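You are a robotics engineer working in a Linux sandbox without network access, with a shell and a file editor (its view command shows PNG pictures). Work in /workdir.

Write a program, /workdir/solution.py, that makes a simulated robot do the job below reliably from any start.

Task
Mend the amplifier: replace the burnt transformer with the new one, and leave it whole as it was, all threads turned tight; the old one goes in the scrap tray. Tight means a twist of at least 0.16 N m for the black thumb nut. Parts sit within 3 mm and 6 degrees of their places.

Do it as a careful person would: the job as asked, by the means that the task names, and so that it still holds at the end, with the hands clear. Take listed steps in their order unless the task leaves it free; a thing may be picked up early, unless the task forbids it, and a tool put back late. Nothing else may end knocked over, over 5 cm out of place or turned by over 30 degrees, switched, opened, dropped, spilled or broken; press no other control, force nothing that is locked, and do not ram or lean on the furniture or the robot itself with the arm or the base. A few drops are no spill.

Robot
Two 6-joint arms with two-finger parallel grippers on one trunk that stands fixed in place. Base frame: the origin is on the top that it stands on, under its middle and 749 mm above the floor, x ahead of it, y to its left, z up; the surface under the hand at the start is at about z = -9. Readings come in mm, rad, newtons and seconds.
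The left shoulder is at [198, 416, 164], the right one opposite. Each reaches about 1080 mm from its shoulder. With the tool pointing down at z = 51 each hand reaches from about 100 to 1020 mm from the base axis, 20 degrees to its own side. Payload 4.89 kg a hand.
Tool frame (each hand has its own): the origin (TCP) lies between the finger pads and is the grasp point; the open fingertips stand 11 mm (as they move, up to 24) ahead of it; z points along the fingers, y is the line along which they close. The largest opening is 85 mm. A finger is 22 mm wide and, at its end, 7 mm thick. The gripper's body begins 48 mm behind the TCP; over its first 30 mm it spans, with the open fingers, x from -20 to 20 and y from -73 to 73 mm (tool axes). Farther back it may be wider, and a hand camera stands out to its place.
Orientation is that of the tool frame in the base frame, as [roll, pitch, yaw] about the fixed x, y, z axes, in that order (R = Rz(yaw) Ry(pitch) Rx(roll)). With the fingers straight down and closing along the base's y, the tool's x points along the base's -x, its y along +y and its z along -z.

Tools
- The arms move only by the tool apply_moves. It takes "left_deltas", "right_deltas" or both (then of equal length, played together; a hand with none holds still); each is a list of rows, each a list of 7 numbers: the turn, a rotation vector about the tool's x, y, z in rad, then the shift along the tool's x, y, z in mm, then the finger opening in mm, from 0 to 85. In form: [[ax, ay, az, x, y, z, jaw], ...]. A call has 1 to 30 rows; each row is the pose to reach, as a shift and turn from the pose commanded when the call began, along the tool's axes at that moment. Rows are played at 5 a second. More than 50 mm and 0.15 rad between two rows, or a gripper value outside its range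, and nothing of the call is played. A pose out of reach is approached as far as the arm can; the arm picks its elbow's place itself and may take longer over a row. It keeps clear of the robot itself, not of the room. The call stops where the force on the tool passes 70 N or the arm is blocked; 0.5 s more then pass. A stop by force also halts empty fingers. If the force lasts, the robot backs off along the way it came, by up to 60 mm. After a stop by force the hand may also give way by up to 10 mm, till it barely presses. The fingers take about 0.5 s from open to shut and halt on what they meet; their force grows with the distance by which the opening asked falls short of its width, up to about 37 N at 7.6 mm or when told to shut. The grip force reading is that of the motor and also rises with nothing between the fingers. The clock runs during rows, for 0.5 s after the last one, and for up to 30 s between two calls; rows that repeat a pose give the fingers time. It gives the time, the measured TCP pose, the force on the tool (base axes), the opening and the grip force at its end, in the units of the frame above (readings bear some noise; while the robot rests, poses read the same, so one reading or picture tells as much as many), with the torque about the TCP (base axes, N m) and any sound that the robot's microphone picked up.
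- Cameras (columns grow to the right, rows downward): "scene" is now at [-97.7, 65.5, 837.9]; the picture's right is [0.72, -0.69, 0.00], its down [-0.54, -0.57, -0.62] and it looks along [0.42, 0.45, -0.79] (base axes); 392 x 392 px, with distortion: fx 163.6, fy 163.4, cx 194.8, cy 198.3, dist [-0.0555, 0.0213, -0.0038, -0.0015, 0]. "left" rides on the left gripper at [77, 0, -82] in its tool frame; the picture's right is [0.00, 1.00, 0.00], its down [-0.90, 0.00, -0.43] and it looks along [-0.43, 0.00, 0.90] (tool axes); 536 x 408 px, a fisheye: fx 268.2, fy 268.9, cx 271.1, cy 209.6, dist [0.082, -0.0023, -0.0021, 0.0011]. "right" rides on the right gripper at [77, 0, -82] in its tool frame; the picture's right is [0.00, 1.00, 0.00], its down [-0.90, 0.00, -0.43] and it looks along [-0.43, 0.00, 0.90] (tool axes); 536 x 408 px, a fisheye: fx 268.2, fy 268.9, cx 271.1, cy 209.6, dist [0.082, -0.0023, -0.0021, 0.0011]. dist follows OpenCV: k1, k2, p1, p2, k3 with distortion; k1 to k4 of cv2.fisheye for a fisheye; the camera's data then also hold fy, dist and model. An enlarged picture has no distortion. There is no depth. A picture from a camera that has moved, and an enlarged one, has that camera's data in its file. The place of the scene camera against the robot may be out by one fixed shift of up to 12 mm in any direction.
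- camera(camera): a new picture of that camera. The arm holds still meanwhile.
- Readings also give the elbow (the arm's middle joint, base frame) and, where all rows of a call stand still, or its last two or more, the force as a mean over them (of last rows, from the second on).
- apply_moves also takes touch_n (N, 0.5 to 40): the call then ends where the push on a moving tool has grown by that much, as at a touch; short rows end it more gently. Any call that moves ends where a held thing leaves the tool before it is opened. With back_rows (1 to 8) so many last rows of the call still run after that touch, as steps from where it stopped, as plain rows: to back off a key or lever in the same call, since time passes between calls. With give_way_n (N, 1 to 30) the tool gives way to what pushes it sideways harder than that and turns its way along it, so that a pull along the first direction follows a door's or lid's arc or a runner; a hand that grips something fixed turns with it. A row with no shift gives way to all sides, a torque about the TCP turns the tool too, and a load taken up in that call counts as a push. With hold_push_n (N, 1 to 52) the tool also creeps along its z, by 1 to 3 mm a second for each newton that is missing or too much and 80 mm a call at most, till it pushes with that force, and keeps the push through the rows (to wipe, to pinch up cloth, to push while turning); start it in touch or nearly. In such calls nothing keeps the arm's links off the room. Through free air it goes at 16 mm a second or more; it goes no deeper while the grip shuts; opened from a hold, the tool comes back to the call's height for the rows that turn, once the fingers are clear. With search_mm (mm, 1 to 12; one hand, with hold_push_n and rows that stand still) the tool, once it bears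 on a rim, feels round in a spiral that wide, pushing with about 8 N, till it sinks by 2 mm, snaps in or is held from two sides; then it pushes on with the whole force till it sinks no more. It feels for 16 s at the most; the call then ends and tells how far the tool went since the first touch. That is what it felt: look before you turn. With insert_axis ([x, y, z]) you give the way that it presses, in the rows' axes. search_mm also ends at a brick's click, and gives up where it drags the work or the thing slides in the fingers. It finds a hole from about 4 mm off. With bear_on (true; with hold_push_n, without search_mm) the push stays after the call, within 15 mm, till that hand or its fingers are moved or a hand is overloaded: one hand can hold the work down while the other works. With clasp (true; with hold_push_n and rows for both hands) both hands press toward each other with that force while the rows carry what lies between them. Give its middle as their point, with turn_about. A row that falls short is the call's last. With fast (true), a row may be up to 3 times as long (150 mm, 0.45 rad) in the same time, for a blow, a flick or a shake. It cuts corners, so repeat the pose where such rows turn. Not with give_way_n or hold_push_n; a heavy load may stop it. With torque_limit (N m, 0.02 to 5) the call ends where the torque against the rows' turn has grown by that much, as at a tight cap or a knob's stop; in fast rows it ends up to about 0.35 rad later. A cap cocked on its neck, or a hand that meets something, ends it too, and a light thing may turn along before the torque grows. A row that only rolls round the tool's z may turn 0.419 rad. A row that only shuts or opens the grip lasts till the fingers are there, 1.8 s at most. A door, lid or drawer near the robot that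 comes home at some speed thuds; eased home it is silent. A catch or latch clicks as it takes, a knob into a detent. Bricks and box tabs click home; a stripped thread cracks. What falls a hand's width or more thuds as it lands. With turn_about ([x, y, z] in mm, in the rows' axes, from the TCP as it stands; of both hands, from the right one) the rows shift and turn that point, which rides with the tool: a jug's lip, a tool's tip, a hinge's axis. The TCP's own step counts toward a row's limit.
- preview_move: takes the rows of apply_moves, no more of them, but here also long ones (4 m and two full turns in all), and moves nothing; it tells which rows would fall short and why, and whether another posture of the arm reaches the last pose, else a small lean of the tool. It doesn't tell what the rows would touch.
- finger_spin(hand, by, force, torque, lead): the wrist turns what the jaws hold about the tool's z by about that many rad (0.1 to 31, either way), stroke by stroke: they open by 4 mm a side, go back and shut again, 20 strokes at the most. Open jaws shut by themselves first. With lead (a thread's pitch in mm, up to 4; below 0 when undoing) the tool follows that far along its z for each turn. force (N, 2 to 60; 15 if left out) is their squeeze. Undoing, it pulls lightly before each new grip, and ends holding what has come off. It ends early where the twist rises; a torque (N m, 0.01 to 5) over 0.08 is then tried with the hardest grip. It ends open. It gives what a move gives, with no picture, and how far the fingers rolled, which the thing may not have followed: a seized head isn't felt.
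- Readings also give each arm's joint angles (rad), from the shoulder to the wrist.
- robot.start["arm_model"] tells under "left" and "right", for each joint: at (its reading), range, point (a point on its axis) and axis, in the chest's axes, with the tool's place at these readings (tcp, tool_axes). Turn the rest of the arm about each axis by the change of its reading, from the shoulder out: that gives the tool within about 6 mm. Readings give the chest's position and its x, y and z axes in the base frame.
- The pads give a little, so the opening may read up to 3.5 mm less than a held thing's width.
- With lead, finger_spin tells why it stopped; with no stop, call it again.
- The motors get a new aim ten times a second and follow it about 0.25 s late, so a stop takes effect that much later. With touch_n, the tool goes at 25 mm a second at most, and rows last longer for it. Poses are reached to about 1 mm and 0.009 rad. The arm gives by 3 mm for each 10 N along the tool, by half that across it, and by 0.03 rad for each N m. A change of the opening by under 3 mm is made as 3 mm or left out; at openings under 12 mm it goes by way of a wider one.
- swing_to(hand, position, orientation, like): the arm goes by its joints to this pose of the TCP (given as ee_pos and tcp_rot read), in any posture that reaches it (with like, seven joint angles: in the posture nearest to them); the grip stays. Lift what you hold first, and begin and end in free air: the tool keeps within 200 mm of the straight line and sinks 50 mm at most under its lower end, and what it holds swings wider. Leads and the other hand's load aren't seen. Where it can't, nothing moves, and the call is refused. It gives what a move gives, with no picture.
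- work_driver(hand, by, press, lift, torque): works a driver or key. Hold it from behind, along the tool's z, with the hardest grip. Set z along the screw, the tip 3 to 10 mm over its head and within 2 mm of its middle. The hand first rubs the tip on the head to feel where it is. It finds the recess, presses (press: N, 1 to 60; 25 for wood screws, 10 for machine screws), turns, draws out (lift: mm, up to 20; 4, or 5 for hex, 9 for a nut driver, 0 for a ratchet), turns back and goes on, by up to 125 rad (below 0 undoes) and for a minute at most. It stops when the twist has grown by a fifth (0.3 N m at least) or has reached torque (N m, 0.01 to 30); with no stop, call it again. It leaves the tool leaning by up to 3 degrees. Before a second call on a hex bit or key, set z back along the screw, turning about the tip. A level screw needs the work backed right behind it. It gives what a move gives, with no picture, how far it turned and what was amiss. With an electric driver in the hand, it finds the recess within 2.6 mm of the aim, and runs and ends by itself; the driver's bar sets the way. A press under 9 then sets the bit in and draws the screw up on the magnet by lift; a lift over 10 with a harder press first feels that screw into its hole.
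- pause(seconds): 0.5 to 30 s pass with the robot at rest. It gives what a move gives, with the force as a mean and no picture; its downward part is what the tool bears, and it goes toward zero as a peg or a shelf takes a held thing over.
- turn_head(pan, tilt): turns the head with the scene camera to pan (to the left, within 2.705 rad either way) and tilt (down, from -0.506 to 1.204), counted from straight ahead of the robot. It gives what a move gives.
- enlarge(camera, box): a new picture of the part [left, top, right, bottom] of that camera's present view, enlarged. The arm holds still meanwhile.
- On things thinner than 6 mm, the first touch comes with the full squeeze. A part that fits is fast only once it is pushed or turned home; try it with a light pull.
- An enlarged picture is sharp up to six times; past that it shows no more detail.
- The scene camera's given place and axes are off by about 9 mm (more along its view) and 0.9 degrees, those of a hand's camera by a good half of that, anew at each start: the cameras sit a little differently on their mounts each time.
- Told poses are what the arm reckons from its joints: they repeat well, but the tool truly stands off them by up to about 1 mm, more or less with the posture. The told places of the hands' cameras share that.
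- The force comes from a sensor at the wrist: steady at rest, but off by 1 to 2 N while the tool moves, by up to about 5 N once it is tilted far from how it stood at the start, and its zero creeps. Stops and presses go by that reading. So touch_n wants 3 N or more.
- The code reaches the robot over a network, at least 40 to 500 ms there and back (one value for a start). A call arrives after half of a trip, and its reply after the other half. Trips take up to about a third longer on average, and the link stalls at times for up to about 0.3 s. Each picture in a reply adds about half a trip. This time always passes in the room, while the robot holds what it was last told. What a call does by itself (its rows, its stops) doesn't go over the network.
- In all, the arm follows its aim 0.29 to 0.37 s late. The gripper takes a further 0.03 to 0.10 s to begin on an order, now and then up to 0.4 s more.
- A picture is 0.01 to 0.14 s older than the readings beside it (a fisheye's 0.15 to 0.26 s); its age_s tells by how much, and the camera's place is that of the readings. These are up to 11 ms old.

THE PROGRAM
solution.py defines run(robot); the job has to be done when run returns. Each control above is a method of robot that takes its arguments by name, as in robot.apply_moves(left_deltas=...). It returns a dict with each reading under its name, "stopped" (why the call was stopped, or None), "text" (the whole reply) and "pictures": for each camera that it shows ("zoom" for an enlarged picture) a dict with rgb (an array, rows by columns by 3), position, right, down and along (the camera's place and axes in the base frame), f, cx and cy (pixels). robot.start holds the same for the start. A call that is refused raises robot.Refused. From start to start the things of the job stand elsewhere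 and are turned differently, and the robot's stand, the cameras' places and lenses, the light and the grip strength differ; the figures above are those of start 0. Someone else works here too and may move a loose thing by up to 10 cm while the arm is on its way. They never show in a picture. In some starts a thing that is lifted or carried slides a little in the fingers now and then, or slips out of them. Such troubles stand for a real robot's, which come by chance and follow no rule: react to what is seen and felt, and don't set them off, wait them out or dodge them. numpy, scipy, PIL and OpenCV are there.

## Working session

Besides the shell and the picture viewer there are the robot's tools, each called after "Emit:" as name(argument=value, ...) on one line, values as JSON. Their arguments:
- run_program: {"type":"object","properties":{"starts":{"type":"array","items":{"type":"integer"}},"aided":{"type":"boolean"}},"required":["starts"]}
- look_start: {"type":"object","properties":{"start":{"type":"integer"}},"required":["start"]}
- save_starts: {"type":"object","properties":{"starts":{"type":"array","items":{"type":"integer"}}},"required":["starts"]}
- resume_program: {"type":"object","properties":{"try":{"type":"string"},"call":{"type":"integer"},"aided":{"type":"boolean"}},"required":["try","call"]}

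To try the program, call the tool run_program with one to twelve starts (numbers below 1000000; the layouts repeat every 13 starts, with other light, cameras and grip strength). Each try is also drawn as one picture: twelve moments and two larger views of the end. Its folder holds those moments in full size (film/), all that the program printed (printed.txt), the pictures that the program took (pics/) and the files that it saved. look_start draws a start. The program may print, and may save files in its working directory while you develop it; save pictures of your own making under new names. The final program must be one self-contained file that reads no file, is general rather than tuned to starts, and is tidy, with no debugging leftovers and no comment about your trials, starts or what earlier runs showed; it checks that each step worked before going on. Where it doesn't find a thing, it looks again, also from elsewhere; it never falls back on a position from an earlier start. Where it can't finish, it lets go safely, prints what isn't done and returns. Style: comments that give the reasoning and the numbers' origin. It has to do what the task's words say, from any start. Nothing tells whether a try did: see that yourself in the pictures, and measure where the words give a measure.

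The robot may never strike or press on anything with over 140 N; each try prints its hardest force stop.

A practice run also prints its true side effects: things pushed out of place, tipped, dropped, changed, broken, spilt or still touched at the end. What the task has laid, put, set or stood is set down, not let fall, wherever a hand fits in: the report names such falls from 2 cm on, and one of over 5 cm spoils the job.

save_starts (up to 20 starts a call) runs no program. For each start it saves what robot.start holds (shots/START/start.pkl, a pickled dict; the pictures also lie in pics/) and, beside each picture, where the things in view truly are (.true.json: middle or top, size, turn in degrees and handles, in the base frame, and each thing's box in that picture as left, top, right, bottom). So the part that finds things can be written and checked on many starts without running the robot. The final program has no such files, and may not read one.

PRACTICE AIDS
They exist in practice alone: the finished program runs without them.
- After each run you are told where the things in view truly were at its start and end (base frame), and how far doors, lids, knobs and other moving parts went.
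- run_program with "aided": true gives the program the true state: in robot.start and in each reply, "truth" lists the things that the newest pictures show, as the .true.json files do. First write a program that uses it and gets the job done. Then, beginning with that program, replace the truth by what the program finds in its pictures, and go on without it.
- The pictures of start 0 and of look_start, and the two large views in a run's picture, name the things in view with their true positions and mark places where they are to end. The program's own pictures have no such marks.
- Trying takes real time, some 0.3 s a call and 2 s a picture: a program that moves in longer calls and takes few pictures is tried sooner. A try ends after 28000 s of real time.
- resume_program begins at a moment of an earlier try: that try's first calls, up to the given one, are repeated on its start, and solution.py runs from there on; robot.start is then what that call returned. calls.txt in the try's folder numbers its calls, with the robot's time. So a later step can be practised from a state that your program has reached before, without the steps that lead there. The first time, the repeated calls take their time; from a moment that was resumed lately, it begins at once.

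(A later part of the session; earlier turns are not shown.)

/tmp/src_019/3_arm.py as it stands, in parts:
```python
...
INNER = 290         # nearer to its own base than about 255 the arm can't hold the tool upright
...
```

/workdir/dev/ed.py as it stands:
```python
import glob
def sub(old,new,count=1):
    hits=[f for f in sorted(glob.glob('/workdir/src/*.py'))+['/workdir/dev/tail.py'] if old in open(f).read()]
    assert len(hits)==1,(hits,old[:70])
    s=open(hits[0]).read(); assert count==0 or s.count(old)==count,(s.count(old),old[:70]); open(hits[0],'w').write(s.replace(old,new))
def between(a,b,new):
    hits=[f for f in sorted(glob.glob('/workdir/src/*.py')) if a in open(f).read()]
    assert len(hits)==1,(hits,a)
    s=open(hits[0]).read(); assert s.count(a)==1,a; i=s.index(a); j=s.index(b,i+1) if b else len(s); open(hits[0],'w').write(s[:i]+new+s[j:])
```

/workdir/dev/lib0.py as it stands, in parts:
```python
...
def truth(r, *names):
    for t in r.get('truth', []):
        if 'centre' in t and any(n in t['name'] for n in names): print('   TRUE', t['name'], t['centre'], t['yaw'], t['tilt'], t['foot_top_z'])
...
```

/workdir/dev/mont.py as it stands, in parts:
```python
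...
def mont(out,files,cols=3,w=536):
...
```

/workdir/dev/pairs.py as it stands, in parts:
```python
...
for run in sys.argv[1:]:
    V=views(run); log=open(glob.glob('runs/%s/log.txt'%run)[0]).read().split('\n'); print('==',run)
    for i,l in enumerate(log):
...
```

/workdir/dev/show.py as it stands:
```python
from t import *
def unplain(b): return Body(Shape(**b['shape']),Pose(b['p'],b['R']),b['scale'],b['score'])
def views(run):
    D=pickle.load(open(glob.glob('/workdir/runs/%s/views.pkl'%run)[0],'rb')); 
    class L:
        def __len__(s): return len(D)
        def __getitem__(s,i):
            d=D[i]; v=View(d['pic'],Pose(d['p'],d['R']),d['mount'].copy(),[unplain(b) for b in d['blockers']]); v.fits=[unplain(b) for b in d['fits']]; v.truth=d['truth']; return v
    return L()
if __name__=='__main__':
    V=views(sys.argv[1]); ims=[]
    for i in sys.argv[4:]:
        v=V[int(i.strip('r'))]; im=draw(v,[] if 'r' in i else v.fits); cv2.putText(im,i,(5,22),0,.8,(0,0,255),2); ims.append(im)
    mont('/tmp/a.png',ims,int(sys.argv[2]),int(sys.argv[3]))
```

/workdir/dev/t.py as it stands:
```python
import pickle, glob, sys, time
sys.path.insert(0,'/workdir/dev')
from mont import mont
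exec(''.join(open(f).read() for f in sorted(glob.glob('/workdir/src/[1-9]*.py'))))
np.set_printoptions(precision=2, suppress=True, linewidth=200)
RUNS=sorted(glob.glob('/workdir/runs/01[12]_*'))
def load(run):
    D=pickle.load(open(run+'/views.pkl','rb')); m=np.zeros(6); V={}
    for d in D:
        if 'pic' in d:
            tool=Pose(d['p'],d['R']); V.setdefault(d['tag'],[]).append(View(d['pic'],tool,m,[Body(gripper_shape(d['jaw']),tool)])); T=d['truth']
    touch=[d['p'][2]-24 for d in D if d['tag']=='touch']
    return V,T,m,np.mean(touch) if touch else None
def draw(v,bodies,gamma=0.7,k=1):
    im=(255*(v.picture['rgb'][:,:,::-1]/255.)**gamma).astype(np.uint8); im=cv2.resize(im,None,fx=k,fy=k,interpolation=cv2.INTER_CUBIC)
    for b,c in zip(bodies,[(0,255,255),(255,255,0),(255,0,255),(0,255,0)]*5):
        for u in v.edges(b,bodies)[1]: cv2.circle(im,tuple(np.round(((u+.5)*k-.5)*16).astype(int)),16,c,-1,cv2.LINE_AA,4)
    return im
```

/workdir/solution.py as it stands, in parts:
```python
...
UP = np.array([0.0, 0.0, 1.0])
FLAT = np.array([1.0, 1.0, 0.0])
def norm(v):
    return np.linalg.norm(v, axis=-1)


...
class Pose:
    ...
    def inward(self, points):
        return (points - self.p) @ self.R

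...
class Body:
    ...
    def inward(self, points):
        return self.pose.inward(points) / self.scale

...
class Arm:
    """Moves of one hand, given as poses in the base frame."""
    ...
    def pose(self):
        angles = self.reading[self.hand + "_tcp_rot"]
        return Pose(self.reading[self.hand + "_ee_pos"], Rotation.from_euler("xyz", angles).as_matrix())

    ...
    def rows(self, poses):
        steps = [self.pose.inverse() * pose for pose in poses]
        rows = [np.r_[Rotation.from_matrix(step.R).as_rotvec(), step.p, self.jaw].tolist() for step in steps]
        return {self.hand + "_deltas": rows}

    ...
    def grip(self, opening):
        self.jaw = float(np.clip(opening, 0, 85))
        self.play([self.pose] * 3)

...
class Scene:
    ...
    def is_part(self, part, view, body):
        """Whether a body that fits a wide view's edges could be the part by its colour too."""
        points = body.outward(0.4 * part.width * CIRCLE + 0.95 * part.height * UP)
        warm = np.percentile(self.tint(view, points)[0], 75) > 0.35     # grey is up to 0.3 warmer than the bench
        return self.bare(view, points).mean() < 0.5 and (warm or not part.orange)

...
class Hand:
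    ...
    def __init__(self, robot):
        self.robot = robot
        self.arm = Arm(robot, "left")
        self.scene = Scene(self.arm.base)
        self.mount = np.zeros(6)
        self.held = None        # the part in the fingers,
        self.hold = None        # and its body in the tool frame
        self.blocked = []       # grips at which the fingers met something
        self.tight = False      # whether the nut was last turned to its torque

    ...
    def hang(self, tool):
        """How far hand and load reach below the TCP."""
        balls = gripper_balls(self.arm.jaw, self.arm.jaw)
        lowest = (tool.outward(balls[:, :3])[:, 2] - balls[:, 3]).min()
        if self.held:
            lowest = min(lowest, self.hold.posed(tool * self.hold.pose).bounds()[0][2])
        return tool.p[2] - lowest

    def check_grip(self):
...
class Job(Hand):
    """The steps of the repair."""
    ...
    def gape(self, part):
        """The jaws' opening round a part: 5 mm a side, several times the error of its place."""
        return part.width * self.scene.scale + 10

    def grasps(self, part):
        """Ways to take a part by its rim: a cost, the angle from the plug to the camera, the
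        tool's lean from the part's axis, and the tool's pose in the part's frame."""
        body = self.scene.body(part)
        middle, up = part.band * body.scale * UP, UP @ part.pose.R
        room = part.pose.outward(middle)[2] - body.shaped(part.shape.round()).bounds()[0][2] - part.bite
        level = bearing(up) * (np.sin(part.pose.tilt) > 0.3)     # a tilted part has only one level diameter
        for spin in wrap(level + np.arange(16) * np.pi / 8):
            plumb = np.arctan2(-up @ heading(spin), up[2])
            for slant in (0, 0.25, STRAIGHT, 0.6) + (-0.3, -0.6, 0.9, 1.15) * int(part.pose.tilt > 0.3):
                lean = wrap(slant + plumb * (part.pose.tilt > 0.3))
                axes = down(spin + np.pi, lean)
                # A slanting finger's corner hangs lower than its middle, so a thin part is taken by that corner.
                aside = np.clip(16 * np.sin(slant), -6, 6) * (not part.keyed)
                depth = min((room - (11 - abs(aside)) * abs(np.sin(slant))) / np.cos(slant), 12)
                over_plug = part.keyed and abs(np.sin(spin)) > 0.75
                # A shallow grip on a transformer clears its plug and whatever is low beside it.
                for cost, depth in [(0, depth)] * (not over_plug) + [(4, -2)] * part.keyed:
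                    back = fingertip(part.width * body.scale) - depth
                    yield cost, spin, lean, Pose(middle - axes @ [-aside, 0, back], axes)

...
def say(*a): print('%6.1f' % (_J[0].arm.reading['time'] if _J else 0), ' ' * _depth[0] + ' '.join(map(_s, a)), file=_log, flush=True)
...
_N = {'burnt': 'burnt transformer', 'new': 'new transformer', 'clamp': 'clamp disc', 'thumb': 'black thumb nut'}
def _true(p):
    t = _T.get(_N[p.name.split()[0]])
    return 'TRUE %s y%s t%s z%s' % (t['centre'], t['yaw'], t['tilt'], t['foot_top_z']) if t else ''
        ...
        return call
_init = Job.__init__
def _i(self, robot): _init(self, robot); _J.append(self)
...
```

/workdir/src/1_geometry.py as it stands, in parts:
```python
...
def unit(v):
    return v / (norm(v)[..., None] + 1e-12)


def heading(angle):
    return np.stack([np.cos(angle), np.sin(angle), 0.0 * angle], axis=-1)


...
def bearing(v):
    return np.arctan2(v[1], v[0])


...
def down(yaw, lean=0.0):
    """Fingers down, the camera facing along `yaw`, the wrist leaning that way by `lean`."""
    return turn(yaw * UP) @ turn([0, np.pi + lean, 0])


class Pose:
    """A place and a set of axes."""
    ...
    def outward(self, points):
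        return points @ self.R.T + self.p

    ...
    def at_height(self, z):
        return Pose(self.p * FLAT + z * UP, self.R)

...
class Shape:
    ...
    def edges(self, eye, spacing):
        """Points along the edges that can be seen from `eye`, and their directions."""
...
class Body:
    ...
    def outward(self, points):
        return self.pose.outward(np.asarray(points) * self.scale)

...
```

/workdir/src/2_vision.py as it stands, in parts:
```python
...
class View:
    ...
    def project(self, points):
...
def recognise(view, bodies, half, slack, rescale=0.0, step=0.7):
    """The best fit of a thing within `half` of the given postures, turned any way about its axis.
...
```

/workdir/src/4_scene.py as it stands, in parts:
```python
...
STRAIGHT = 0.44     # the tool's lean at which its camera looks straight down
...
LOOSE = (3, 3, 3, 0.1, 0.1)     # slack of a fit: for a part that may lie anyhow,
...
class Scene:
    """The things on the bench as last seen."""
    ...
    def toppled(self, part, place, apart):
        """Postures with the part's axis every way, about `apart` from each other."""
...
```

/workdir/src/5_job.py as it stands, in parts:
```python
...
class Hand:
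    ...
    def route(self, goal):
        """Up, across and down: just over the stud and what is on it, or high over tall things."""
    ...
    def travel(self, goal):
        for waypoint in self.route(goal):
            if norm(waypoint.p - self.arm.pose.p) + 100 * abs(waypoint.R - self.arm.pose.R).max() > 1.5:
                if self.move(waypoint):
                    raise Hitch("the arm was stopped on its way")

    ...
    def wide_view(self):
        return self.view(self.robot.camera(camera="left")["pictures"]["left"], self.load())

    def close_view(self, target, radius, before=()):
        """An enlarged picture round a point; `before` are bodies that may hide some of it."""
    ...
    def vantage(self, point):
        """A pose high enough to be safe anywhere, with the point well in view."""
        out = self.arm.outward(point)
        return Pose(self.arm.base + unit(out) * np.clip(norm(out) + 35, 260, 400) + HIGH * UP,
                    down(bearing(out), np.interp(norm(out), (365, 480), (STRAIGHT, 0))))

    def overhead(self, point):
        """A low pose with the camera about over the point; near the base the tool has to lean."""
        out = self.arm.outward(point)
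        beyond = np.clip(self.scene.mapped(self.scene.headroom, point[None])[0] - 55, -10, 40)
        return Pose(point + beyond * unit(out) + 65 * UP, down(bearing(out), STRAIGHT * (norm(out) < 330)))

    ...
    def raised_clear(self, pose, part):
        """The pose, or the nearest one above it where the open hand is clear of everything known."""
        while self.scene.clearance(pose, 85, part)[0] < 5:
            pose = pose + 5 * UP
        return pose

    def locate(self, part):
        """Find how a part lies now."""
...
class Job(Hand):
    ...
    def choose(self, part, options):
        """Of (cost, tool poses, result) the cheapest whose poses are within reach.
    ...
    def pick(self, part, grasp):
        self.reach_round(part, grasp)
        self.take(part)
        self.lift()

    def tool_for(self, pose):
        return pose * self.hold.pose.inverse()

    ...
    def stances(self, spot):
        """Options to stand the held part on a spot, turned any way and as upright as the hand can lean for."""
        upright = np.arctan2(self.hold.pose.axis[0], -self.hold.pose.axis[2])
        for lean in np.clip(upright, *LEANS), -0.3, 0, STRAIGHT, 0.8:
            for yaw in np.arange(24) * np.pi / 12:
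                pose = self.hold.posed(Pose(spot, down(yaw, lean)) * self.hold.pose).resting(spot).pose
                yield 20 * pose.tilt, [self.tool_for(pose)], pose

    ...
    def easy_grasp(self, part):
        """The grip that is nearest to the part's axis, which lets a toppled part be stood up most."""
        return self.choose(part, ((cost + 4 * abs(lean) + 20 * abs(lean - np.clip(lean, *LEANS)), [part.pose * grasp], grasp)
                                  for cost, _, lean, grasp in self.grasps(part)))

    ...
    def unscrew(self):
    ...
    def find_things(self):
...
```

```bash
cd /workdir && ./py - <<'E'
from ed import *
sub('''[(4, -2)] * part.keyed:''','''[(4, -2)] * (part.keyed and not over_plug * slant):''')
sub('''        if self.held:
            self.arm.grip(self.gape(self.held))
        self.held = None
''','''        self.held = None
        if self.arm.opening > self.arm.jaw + 1.5:
            self.arm.grip(self.arm.opening + 12)
''')
sub('CIRCLE + 0.95 * part.height * UP','CIRCLE + part.band * UP')
sub('''_init = Job.__init__''','''INJECT = 0.0
_drop = {'armed': False, 'rng': None}
_ach = Job.achieve
def _a(self, *a):
    _drop['armed'] = True; return _ach(self, *a)
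Job.achieve = _a
_play = Arm.play
def _p(self, poses, **o):
    if INJECT and _J and _J[0].held and _drop['armed'] and not o and norm((poses[-1].p - self.pose.p) * FLAT) > 30:
        if _drop['rng'] is None: _drop['rng'] = np.random.default_rng(int(self.robot.start['pictures']['left']['rgb'].sum()))
        far = norm((np.array([p.p for p in poses]) - _J[0].scene.seat.p) * FLAT)
        hit = np.flatnonzero((_drop['rng'].random(len(poses)) < INJECT) & (far < 130))
        if len(hit):
            _drop['armed'] = False; rows = self.rows(poses + [poses[-1]] * 2)
            for r in rows['left_deltas'][hit[0]:]: r[6] = min(85, r[6] + 25)
            self.reading = self.robot.apply_moves(**rows); say('INJECTED'); _play(self, [self.pose] * 3); self.reading['stopped'] = 'left'; return 'left'
    return _play(self, poses, **o)
Arm.play = _p
_fp = Job.find_part
def _f(self, part):
    try: _fp(self, part)
    finally: say('FOUND', part, part.pose, _true(part), 'seatxy', self.scene.seat.inward(np.array(_T[_N[part.name.split()[0]]]['centre']))[:2] if _T else '')
Job.find_part = _f
_init = Job.__init__''')
E
cat build; cat >> build <<'E'
if [ "$1" = inject ]; then sed -i "s/^INJECT = 0.0/INJECT = ${2:-0.3}/" /workdir/solution.py; fi
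E
./build inject; grep -n '^INJECT' solution.py
```

```text
#!/bin/bash
cd /workdir; cat src/[1-9]*.py > solution.py; [ "$1" = final ] || cat dev/tail.py $1 >> solution.py; python3 -m py_compile solution.py && wc -l solution.py
1660 solution.py
1629:INJECT = 0.3cat: inject: No such file or directory
```

Emit:
run_program(starts=[111,112,113,114,115,116], aided=true)

```text
start 111: the program ran to its end; ended at 369 s after 218 calls; force stops 0; side effects: none; picture: runs/020_start111/film.png
truly, at the start (base frame, mm): amplifier chassis middle [484.0, 511.0, 25.0], turned 163.0 degrees; new transformer middle [383.0, 280.0, 12.0], turned -46.0 degrees; clamp disc middle [536.0, 486.0, 42.0], turned 163.0 degrees; black thumb nut middle [536.0, 486.0, 55.0], turned 24.0 degrees; burnt transformer middle [525.0, 489.0, 23.0], turned 163.0 degrees; scrap tray top [246.0, 80.0, 2.0], turned 24.0 degrees; scrap tray middle [246.0, 80.0, 10.0], turned -156.0 degrees; amplifier leaflet middle [641.0, 166.0, 123.0], turned -137.0 degrees
truly, at the end (base frame, mm): amplifier chassis middle [482.0, 400.0, 25.0], turned 121.0 degrees; new transformer middle [383.0, 280.0, 12.0], turned -46.0 degrees; clamp disc middle [504.0, 347.0, 42.0], turned 121.0 degrees; black thumb nut middle [504.0, 346.0, 59.0], turned -89.0 degrees; burnt transformer middle [498.0, 357.0, 23.0], turned 121.0 degrees; scrap tray top [246.0, 80.0, 2.0], turned 24.0 degrees; amplifier leaflet middle [641.0, 166.0, 123.0], turned -137.0 degrees; scrap tray middle [246.0, 80.0, 10.0], turned -156.0 degrees
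Stopped: 8 goes at the thumb nut failed: the thumb nut didn't come to rest where it should. Not done: taking off the nut, taking off the disc, scrapping the burnt transformer, fitting the new transformer, putting the disc back, tightening the nut.

start 112: the program ran to its end; ended at 545 s after 325 calls; force stops 0; side effects: none; picture: runs/020_start112/film.png
truly, at the start (base frame, mm): amplifier chassis middle [195.0, 685.0, 22.0], turned -34.0 degrees; new transformer middle [225.0, 444.0, 9.0], turned -74.0 degrees; clamp disc middle [153.0, 723.0, 38.0], turned -34.0 degrees; black thumb nut middle [153.0, 723.0, 51.0], turned 157.0 degrees; burnt transformer middle [163.0, 717.0, 19.0], turned -34.0 degrees; scrap tray top [279.0, 284.0, -1.0], turned 96.0 degrees; scrap tray middle [279.0, 284.0, 7.0], turned -84.0 degrees
truly, at the end (base frame, mm): amplifier chassis middle [195.0, 685.0, 22.0], turned -34.0 degrees; new transformer middle [225.0, 444.0, 9.0], turned -74.0 degrees; clamp disc middle [153.0, 723.0, 38.0], turned -34.0 degrees; black thumb nut middle [37.0, 787.0, 2.0], turned -168.0 degrees; burnt transformer middle [163.0, 717.0, 19.0], turned -34.0 degrees; scrap tray top [279.0, 284.0, -1.0], turned 96.0 degrees; dimmer switch middle [261.0, -388.0, 21.0], turned -81.0 degrees; blue battery middle [260.0, -463.0, 12.0], turned -85.0 degrees; lantern deck middle [384.0, -500.0, 11.0], turned -76.0 degrees; blue battery middle [259.0, -533.0, 12.0], turned 81.0 degrees
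Stopped: 8 goes at the thumb nut failed: the thumb nut slipped out of the fingers. Not done: taking off the nut, taking off the disc, scrapping the burnt transformer, fitting the new transformer, putting the disc back, tightening the nut.

start 113: the program ran to its end; ended at 477 s after 208 calls; force stops 0; side effects: none; picture: runs/020_start113/film.png
truly, at the start (base frame, mm): amplifier chassis middle [236.0, 675.0, 20.0], turned -138.0 degrees; new transformer middle [235.0, 473.0, 8.0], turned -23.0 degrees; clamp disc middle [279.0, 703.0, 34.0], turned -138.0 degrees; black thumb nut middle [279.0, 703.0, 45.0], turned -138.0 degrees; burnt transformer middle [271.0, 696.0, 17.0], turned -138.0 degrees; scrap tray top [255.0, 270.0, -1.0], turned 94.0 degrees; lantern deck middle [281.0, -490.0, 13.0], turned -81.0 degrees; dimmer switch middle [169.0, -367.0, 23.0], turned -86.0 degrees
truly, at the end (base frame, mm): amplifier chassis middle [236.0, 675.0, 20.0], turned -138.0 degrees; new transformer middle [235.0, 473.0, 8.0], turned -23.0 degrees; clamp disc middle [315.0, 713.0, 20.0], turned -130.0 degrees; black thumb nut middle [366.0, 795.0, 1.0], turned -18.0 degrees; burnt transformer middle [271.0, 696.0, 17.0], turned -138.0 degrees; scrap tray top [255.0, 270.0, -1.0], turned 94.0 degrees; dimmer switch middle [169.0, -367.0, 23.0], turned -86.0 degrees; blue battery middle [161.0, -442.0, 12.0], turned -90.0 degrees; lantern deck middle [281.0, -490.0, 13.0], turned -81.0 degrees; blue battery middle [153.0, -511.0, 12.0], turned 76.0 degrees
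Stopped: I can't make out how the clamp disc lies. Not done: taking off the disc, scrapping the burnt transformer, fitting the new transformer, putting the disc back, tightening the nut.

start 114: the program ran to its end; ended at 330 s after 126 calls; force stops 0; side effects: none; picture: runs/020_start114/film.png
truly, at the start (base frame, mm): amplifier chassis middle [463.0, 462.0, 22.0], turned -96.0 degrees; new transformer middle [239.0, 350.0, 9.0], turned -179.0 degrees; clamp disc middle [478.0, 517.0, 38.0], turned -96.0 degrees; black thumb nut middle [478.0, 517.0, 51.0], turned -25.0 degrees; burnt transformer middle [477.0, 505.0, 19.0], turned -96.0 degrees; scrap tray top [212.0, 72.0, -2.0], turned 18.0 degrees; amplifier leaflet middle [620.0, 152.0, 134.0], turned -127.0 degrees; scrap tray middle [212.0, 72.0, 6.0], turned -162.0 degrees
truly, at the end (base frame, mm): amplifier chassis middle [463.0, 462.0, 22.0], turned -96.0 degrees; new transformer middle [239.0, 350.0, 9.0], turned -179.0 degrees; clamp disc middle [478.0, 517.0, 38.0], turned -96.0 degrees; black thumb nut middle [468.0, 565.0, 16.0], turned 173.0 degrees; burnt transformer middle [476.0, 505.0, 19.0], turned -96.0 degrees; scrap tray top [212.0, 72.0, -2.0], turned 18.0 degrees
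Stopped: I can't make out how the thumb nut lies. Not done: taking off the nut, taking off the disc, scrapping the burnt transformer, fitting the new transformer, putting the disc back, tightening the nut.

start 115: the program ran to its end; ended at 359 s after 136 calls; force stops 0; side effects: none; picture: runs/020_start115/film.png
truly, at the start (base frame, mm): amplifier chassis middle [243.0, 598.0, 22.0], turned -36.0 degrees; new transformer middle [301.0, 396.0, 10.0], turned -11.0 degrees; clamp disc middle [206.0, 635.0, 37.0], turned -36.0 degrees; black thumb nut middle [206.0, 635.0, 48.0], turned -36.0 degrees; burnt transformer middle [215.0, 629.0, 20.0], turned -36.0 degrees; scrap tray top [125.0, 244.0, 1.0], turned -153.0 degrees
truly, at the end (base frame, mm): amplifier chassis middle [242.0, 598.0, 22.0], turned -36.0 degrees; new transformer middle [301.0, 396.0, 10.0], turned -11.0 degrees; clamp disc middle [205.0, 634.0, 37.0], turned -36.0 degrees; black thumb nut middle [176.0, 654.0, 17.0], turned -89.0 degrees; burnt transformer middle [214.0, 628.0, 20.0], turned -36.0 degrees; scrap tray top [125.0, 244.0, 1.0], turned -153.0 degrees; amplifier leaflet middle [527.0, 431.0, 120.0], turned -92.0 degrees; dimmer switch middle [254.0, -525.0, 26.0], turned -78.0 degrees
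Stopped: I can't make out how the thumb nut lies. Not done: taking off the nut, taking off the disc, scrapping the burnt transformer, fitting the new transformer, putting the disc back, tightening the nut.

start 116: the program ran to its end; ended at 417 s after 202 calls; force stops 0; side effects: none; picture: runs/020_start116/film.png
truly, at the start (base frame, mm): amplifier chassis middle [310.0, 690.0, 16.0], turned -96.0 degrees; new transformer middle [302.0, 469.0, 4.0], turned -47.0 degrees; clamp disc middle [324.0, 741.0, 31.0], turned -96.0 degrees; black thumb nut middle [324.0, 741.0, 43.0], turned -74.0 degrees; burnt transformer middle [322.0, 730.0, 14.0], turned -96.0 degrees; scrap tray top [225.0, 199.0, -5.0], turned 90.0 degrees; scrap tray middle [225.0, 199.0, 3.0], turned -90.0 degrees
truly, at the end (base frame, mm): amplifier chassis middle [310.0, 690.0, 16.0], turned -96.0 degrees; new transformer middle [302.0, 469.0, 4.0], turned -47.0 degrees; clamp disc middle [261.0, 762.0, 18.0], turned -92.0 degrees; black thumb nut middle [310.0, 876.0, -3.0], turned 52.0 degrees; burnt transformer middle [322.0, 730.0, 14.0], turned -96.0 degrees; scrap tray top [225.0, 199.0, -5.0], turned 90.0 degrees; amplifier leaflet middle [544.0, 560.0, 131.0], turned -88.0 degrees; dimmer switch middle [316.0, -378.0, 17.0], turned -77.0 degrees; blue battery middle [320.0, -453.0, 8.0], turned -81.0 degrees; blue battery middle [325.0, -523.0, 8.0], turned 85.0 degrees; lantern deck middle [447.0, -480.0, 9.0], turned -72.0 degrees
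Stopped: I can't make out how the clamp disc lies. Not done: taking off the disc, scrapping the burnt transformer, fitting the new transformer, putting the disc back, tightening the nut.
```

```bash
cd /workdir && cat > build <<'E'
#!/bin/bash
cd /workdir; cat src/[1-9]*.py > solution.py; [ "$1" = final ] || cat dev/tail.py >> solution.py
[ "$1" = inject ] && sed -i "s/^INJECT = 0.0/INJECT = ${2:-0.3}/" solution.py
[ -f "$1" ] && cat $1 >> solution.py
python3 -m py_compile solution.py && wc -l solution.py
E
F='choose\|matches\|> slide\|let_go'; ./lg 020_start111 185 | awk '/> clear_away/{f=1} f' | grep -v "$F" | head -14; echo; ./lg 020_start112 175 | awk '/INJECTED/{f=1} f' | grep -v "$F" | head -22; for s in 113 114 115 116; do echo $s; ./lg 020_start$s 175 | grep 'FOUND\|INJ'; done
```

```text
 98.5 > clear_away thumb
 102.9 fit (V14) ([536.1 486.0 47.7 y163.2 t0.0] s1.073 q0.75)
 109.0 ~ finger_spin fingers rolled: -15.184 | strokes: 6 (536.10 485.90 76.80) (0.10 -0.40 -0.90) 39.60
 185.2 fit (V15) ([536.2 485.5 50.5 y0.0 t0.0] s1.073 q0.74)
 191.5 ~ finger_spin fingers rolled: -8.901 | strokes: 4 | stopped: it has come off its thread and is still held (536.00 485.40 82.80) (0.00 -0.20 -0.70) 26.40
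 230.4 < take [-0.1 -0.2 26.3 y-7.9 t179.4] s1.086 q0.69 w/s 24.59
 231.4 > park
 237.8 INJECTED
 239.2 !! Hitch the thumb nut slipped out of the fingers
 244.2 fit (V17) ([502.8 339.3 45.6 y-0.0 t3.8] s1.073 q0.01)
 244.2 fit (V17) ([509.4 336.5 6.0 y0.0 t1.4] s1.073 q0.01)
 244.2 fit (V17) ([513.4 337.4 -2.9 y-157.0 t0.8] s1.073 q0.04)
 244.2 recognise V17 [513.4 337.4 -2.9 y-157.0 t0.8] s1.073 q0.04
 244.2 > search thumb nut .

 271.9 INJECTED
 273.4 !! Hitch the thumb nut slipped out of the fingers
 278.5 fit (V17) ([35.2 783.4 -10.1 y-129.8 t1.7] s1.056 q0.69)
 278.5 fit (V17) ([34.8 782.8 -7.5 y-0.0 t0.9] s1.056 q0.58)
 278.5 fit (V17) ([35.1 783.2 -9.9 y-0.0 t1.1] s1.056 q0.72)
 278.5 recognise V17 [35.1 783.2 -9.9 y-0.0 t1.1] s1.056 q0.72
 282.3 fit (V17 V18) ([35.3 783.1 -9.5 y-0.0 t0.6] s1.056 q0.65)
 282.3 fit (V17 V18) ([35.1 783.0 -9.4 y-0.0 t0.0] s1.056 q0.65)
 282.3 < locate [35.1 783.0 -9.4 y-0.0 t0.0] TRUE [35.0, 783.0, 2.0] y145.0 t180 z[-5.0, 9.0]
 282.3 > clear_away thumb
 286.1 fit (V19) ([35.5 783.0 -9.4 y-0.0 t0.0] s1.056 q0.62)
 288.1 ~ R5 TOUCH (35.70 782.70 18.20) (-0.10 -0.40 0.40) 36.00
 295.7 < take [0.6 -0.5 28.4 y-67.3 t179.9] s1.065 q0.54 w/s 24.99
 295.7 > park
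 299.4 < check_hold True [0.6 -0.5 28.4 y-67.3 t179.9] s1.065 q0.54 world [38.1 788.5 54.3 y7.1 t0.1]
 304.3 ~ R10 TOUCH (37.00 787.40 19.00) (0.00 0.00 0.20) 26.40
 307.0 < lower -4.37
 314.1 fit (V23) ([36.2 787.2 -5.2 y0.1 t6.1] s1.056 q0.62)
 314.1 fit (V23) ([36.6 787.4 -6.1 y0.0 t6.0] s1.056 q0.58)
 314.1 fit (V23) ([36.3 787.3 -5.5 y0.1 t6.4] s1.056 q0.62)
 314.1 recognise V23 [36.3 787.3 -5.5 y0.1 t6.4] s1.056 q0.62
 318.0 fit (V23 V24) ([37.0 787.1 -9.2 y0.0 t0.1] s1.056 q0.68)
113
 92.3 FOUND new [224.1 477.6 -3.6 y-23.0 t1.4] TRUE [235.0, 473.0, 8.0] y-23.0 t0 z[-5.0, 21.0] seatxy [187.16 141.16]
 304.4 INJECTED
 317.3 FOUND thumb [278.7 703.2 49.3 y-0.1 t3.5] TRUE [279.0, 703.0, 50.0] y-2.0 t0 z[43.0, 56.0] seatxy [0.04 0.14]
 408.0 INJECTED
 421.1 FOUND clamp [373.8 804.4 -21.4 y6.1 t37.1] TRUE [315.0, 713.0, 20.0] y-130.0 t53 z[-4.0, 44.0] seatxy [-33.35 16.96]
 437.9 FOUND clamp [370.1 796.9 -3.8 y9.2 t44.6] TRUE [315.0, 713.0, 20.0] y-130.0 t53 z[-4.0, 44.0] seatxy [-33.35 16.96]
 453.3 FOUND clamp [378.0 807.1 -30.1 y10.3 t41.3] TRUE [315.0, 713.0, 20.0] y-130.0 t53 z[-4.0, 44.0] seatxy [-33.35 16.96]
 470.2 FOUND clamp [366.0 804.8 -8.1 y16.7 t58.2] TRUE [315.0, 713.0, 20.0] y-130.0 t53 z[-4.0, 44.0] seatxy [-33.35 16.96]
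114
 87.0 FOUND new [251.6 350.1 -2.8 y-178.8 t1.4] TRUE [239.0, 350.0, 9.0] y-179.0 t0 z[-5.0, 23.0] seatxy [ 190.63 -220.79]
 256.1 INJECTED
 269.0 FOUND thumb [534.1 572.2 20.1 y-5.2 t85.7] TRUE [468.0, 565.0, 16.0] y173.0 t90 z[1.0, 31.0] seatxy [-46.65 -14.94]
 285.9 FOUND thumb [467.8 568.9 45.7 y-4.6 t79.3] TRUE [468.0, 565.0, 16.0] y173.0 t90 z[1.0, 31.0] seatxy [-46.65 -14.94]
 301.5 FOUND thumb [521.9 591.7 -6.8 y-9.9 t99.6] TRUE [468.0, 565.0, 16.0] y173.0 t90 z[1.0, 31.0] seatxy [-46.65 -14.94]
 321.5 FOUND thumb [429.2 601.7 13.6 y16.4 t97.0] TRUE [468.0, 565.0, 16.0] y173.0 t90 z[1.0, 31.0] seatxy [-46.65 -14.94]
115
 87.6 FOUND new [290.8 398.1 -2.3 y-11.6 t1.1] TRUE [301.0, 396.0, 10.0] y-11.0 t0 z[-3.0, 23.0] seatxy [ 218.03 -136.3 ]
 305.4 INJECTED
 317.7 FOUND thumb [196.6 718.0 10.2 y61.8 t96.5] TRUE [176.0, 654.0, 17.0] y-89.0 t90 z[1.0, 32.0] seatxy [-35.04 -2.23]
 330.9 FOUND thumb [295.1 630.4 4.1 y0.2 t7.5] TRUE [176.0, 654.0, 17.0] y-89.0 t90 z[1.0, 32.0] seatxy [-35.04 -2.23]
 342.9 FOUND thumb [296.4 630.0 24.1 y0.3 t8.0] TRUE [176.0, 654.0, 17.0] y-89.0 t90 z[1.0, 32.0] seatxy [-35.04 -2.23]
 352.7 FOUND thumb [352.0 553.3 24.6 y67.1 t101.3] TRUE [176.0, 654.0, 17.0] y-89.0 t90 z[1.0, 32.0] seatxy [-35.04 -2.23]
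116
 92.6 FOUND new [296.2 478.5 -6.0 y-47.1 t1.2] TRUE [302.0, 469.0, 4.0] y-47.0 t0 z[-9.0, 17.0] seatxy [273.49 8.24]
 263.0 INJECTED
 275.9 FOUND thumb [322.9 760.6 35.6 y-0.1 t3.6] TRUE [322.0, 759.0, 42.0] y44.0 t0 z[35.0, 49.0] seatxy [-16.85 -3.99]
 349.2 INJECTED
 362.6 FOUND clamp [307.2 750.1 20.4 y76.4 t147.0] TRUE [261.0, 762.0, 18.0] y-92.0 t64 z[-7.0, 43.0] seatxy [-13.56 -64.55]
 380.2 FOUND clamp [392.2 732.9 26.4 y138.5 t107.2] TRUE [261.0, 762.0, 18.0] y-92.0 t64 z[-7.0, 43.0] seatxy [-13.56 -64.55]
 397.4 FOUND clamp [459.5 702.9 7.8 y0.1 t8.3] TRUE [261.0, 762.0, 18.0] y-92.0 t64 z[-7.0, 43.0] seatxy [-13.56 -64.55]
 412.1 FOUND clamp [588.1 660.9 -19.8 y-0.0 t4.7] TRUE [261.0, 762.0, 18.0] y-92.0 t64 z[-7.0, 43.0] seatxy [-13.56 -64.55]
```

```bash
cd /workdir && ./py - <<'E'
from show import *
V=views('020_start111')
for i in (14,15,16,17,18): print(i,V[i].tool.p,{k[:9]:(t['centre'],t['yaw'],t['tilt'],t['foot_top_z']) for k,t in V[i].truth.items() if k in('amplifier chassis','black thumb nut')})
a=views('020_start113');b=views('020_start114');c=views('020_start116');d=views('020_start112')
mont('/tmp/a.png',[draw(V[15],[]),draw(V[16],[]),draw(d[18],[]),draw(b[18],[])],4,400)
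E
grep -h 'come off' runs/01[789]*/log.txt runs/020*/log.txt | sed -E 's/.*rolled: ([-0-9.]+).*held (.*)/\1 \2/' | awk '{printf "%s f%s; ", $1, $7}'; ./lg 020_start111 | grep 'TOUCH' | head -8
```

```text
14 [536.  485.6  96.3] {'amplifier': ([484.0, 511.0, 25.0], 163.0, 0, [-2.0, 53.0]), 'black thu': ([536.0, 486.0, 55.0], 24.0, 0, [48.0, 63.0])}
15 [536.4 485.4 100. ] {'amplifier': ([484.0, 511.0, 25.0], 163.0, 0, [-2.0, 53.0]), 'black thu': ([536.0, 486.0, 58.0], 173.0, 0, [51.0, 65.0])}
16 [536.  485.4  82.8] {'amplifier': ([484.0, 511.0, 25.0], 163.0, 0, [-2.0, 53.0]), 'black thu': ([536.0, 485.0, 64.0], -35.0, 0, [57.0, 71.0])}
17 [541.9 341.9  77.2] {'amplifier': ([485.0, 506.0, 25.0], 161.0, 0, [-2.0, 53.0]), 'black thu': ([536.0, 479.0, 59.0], -83.0, 0, [52.0, 66.0])}
18 [454.9 354.8 309.6] {'amplifier': ([485.0, 506.0, 25.0], 161.0, 0, [-2.0, 53.0]), 'black thu': ([536.0, 479.0, 59.0], -83.0, 0, [52.0, 66.0])}
-3.142 f-0.50); -6.283 f-0.60); -3.142 f-0.40); -9.425 f0.10); -6.283 f-0.70); -6.283 f-0.90); -6.283 f-0.20); -3.142 f-0.50); -6.283 f-0.40); -6.283 f0.60); -9.425 f0.90); -9.425 f0.10); -3.142 f-1.40); -6.283 f-0.80); -6.283 f-0.60); -2.618 f0.10); -12.217 f-0.70); -5.76 f-0.90); -5.76 f0.00); -12.043 f-0.50); -15.359 f-0.60); -2.443 f-0.80); -15.359 f-0.40); -2.793 f-0.30); -2.793 f-1.20); -12.217 f-0.60); -5.76 f-0.40); -12.043 f-1.40); -2.443 f-0.50); -2.618 f-0.20); -5.76 f-0.40); -15.184 f-0.80); -15.359 f-0.40); -5.76 f-0.10); -2.443 f-0.10); -5.585 f-1.00); -2.443 f-0.50); -8.901 f-0.70); -15.359 f-0.50); -2.793 f0.80); -2.793 f0.10); -12.217 f-1.50); -5.76 f-0.50); -12.043 f-0.60);  74.8 ~ R10 TOUCH (536.10 486.10 86.40) (-0.10 -0.20 0.30) 0.00
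 295.5 ~ R3 TOUCH (503.30 346.80 84.40) (0.80 -2.00 -14.30) 26.40
 298.0 ~ R3 TOUCH (504.30 347.00 82.90) (1.70 -1.80 -13.80) 26.40
 304.6 ~ R3 TOUCH (502.60 347.90 85.80) (1.70 -0.60 -15.10) 26.40
 307.2 ~ R3 TOUCH (502.40 347.70 85.60) (2.90 -4.00 -12.80) 26.40
 312.0 ~ R3 TOUCH (502.80 348.00 85.00) (2.00 -1.00 -14.70) 26.40
 313.6 ~ R3 TOUCH (502.10 347.80 84.60) (0.90 -3.80 -14.10) 26.40
 319.1 ~ R3 TOUCH (501.70 348.10 86.10) (0.50 0.90 -14.40) 26.40
```

View /tmp/a.png

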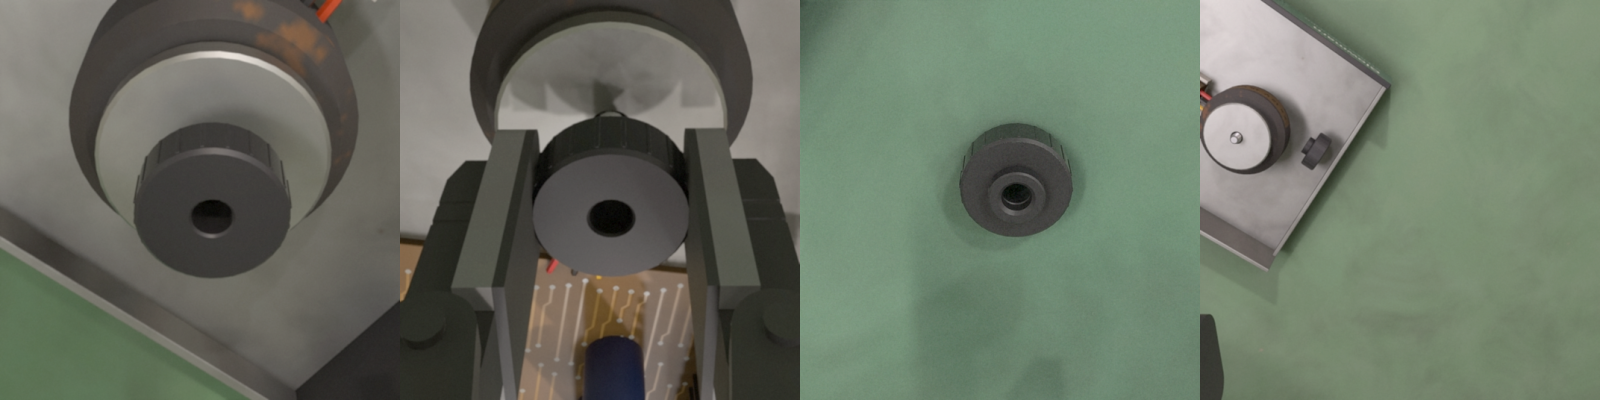

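```bash
cd /workdir && for s in 113 114 115 116; do ./lg 020_start$s 175 | awk '/INJ/{n=0} /recognise/{if(n++<8) printf "%s:%s ", $3, $NF} /INJ/{printf "\nINJ "}' | tail -1; echo; done; ./py - <<'E'
from show import *
ims=[]
for run,i,name,pn in (('020_start113',None,'clamp disc','disc'),('020_start114',18,'black thumb nut','nut'),('020_start115',None,'black thumb nut','nut'),('020_start116',None,'clamp disc','disc')):
    V=views(run); log=open('runs/%s/log.txt'%run).read(); import re
    tail=log[log.rindex('INJECTED'):]; i=int(re.findall(r'recognise V(\d+)',tail[tail.index('> search'):])[0])
    v=V[i]; T=V[len(V)-1].truth; sc=Scene(np.array([60,420,0.])); sc.scale=v.fits[0].scale; sc.bench=T['amplifier chassis']['foot_top_z'][0]; part=getattr(sc,pn)
    c=np.array(T[name]['centre']); t=time.time()
    b=recognise(v,sc.toppled(part,c,0.25),12,LOOSE,step=part.width/24)
    print(run,i,b.score,np.degrees(b.pose.tilt),T[name]['tilt'],b.outward(part.height/2*UP)-c,len(v.edges(b)[0]),time.time()-t)
    u=v.project(c).astype(int); im=draw(v,[b],k=3); im=cv2.copyMakeBorder(im,200,200,200,200,0); ims.append(im[u[1]*3:u[1]*3+400,u[0]*3:u[0]*3+400])
mont('/tmp/a.png',ims,4,400)
E
```

```text
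INJ V31:q0.03 V32:q0.41 V32:q0.66 V33:q0.20 V34:q0.43 V34:q0.52 V35:q0.32 V36:q0.42 
INJ V17:q0.01 V18:q0.44 V18:q0.58 V19:q0.49 V20:q0.43 V20:q0.65 V21:q0.48 V22:q0.47 
INJ V18:q0.04 V19:q0.37 V19:q0.71 V20:q0.15 V21:q0.50 V22:q0.43 V23:q0.57 V24:q0.31 
INJ V30:q0.02 V31:q0.38 V31:q0.81 V32:q0.70 V34:q0.41 V34:q0.76 V35:q0.55 V37:q0.54 
020_start113 32 0.7353279346829454 53.058377501738605 53 [-0.53 -0.95  1.26] 269 1.1078763008117676
020_start114 18 0.49305959523584675 49.31243462289677 90 [-0.02 11.05 -9.92] 157 1.1287505626678467
020_start115 19 0.4464047850192559 87.77844106784849 90 [-11.14 -10.7   -4.19] 202 1.026484727859497
020_start116 31 0.5590262308122552 81.31030831322954 64 [3.47 0.33 5.56] 258 0.9650669097900391
```

```bash
cd /workdir && cat > dev/collect.py <<'E'

def _tag(**k): _views[-1].update(k)
def _steps(self):
    def go():
        sc = self.scene; rng = np.random.default_rng(int(self.robot.start['pictures']['left']['rgb'].sum()))
        self.find_things()
        def over(name):
            self.travel(self.vantage(sc.seat.p)); self.close_view(sc.seat.outward(np.array([40, 0, 10])), 165)
            _tag(tag='over', part=name, seat=(sc.seat.p, sc.seat.R), scale=sc.scale, bench=sc.bench, stack=[p.name for p in sc.stack])
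            self.wide_view(); _tag(tag='wide', part=name)
        over('ref')
        a0 = rng.uniform(0, 6.28)
        for part, a, r in ((sc.nut, a0, rng.uniform(22, 42)), (sc.disc, a0 + np.pi, rng.uniform(25, 85)), (sc.old, rng.choice([-1.57, 1.57, 3.14]), rng.uniform(55, 100)), (sc.new, rng.uniform(-.7, .7), rng.uniform(20, 140))):
            self.locate(part)
            if part is sc.nut: self.unscrew()
            else: self.pick(part, self.easy_grasp(part))
            spot = sc.seat.outward(r * heading(a))
            pose = self.choose(part, ((c, [p[0] + 60 * UP], x) for c, p, x in self.stances(spot)))
            self.travel(self.route(self.tool_for(pose))[1])
            self.held = None; self.arm.grip(85); self.robot.pause(seconds=2)
            over(part.name)
            c = np.array(_T[_N[part.name.split()[0]]]['centre'], float); top = _T[_N[part.name.split()[0]]]['foot_top_z'][1]
            part.pose = Pose(c).at_height(top - part.height)
            first, out = self.overhead(c * FLAT + top * UP), self.arm.outward(c)
            for pose in first, Pose(first.p - 40 * unit(out) - 10 * UP, down(bearing(out), 0.25 * (norm(out) < INNER))), Pose(c * FLAT + (top + 75) * UP + 35 * unit(out), down(bearing(out), STRAIGHT)):
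                self.travel(self.raised_clear(pose, part)); self.close_view(c, 30 + 0.7 * part.width); _tag(tag='close', part=part.name)
    return [('collect', go)]
Job.steps = _steps
E
./build dev/collect.py
```

```text
1688 solution.py
```

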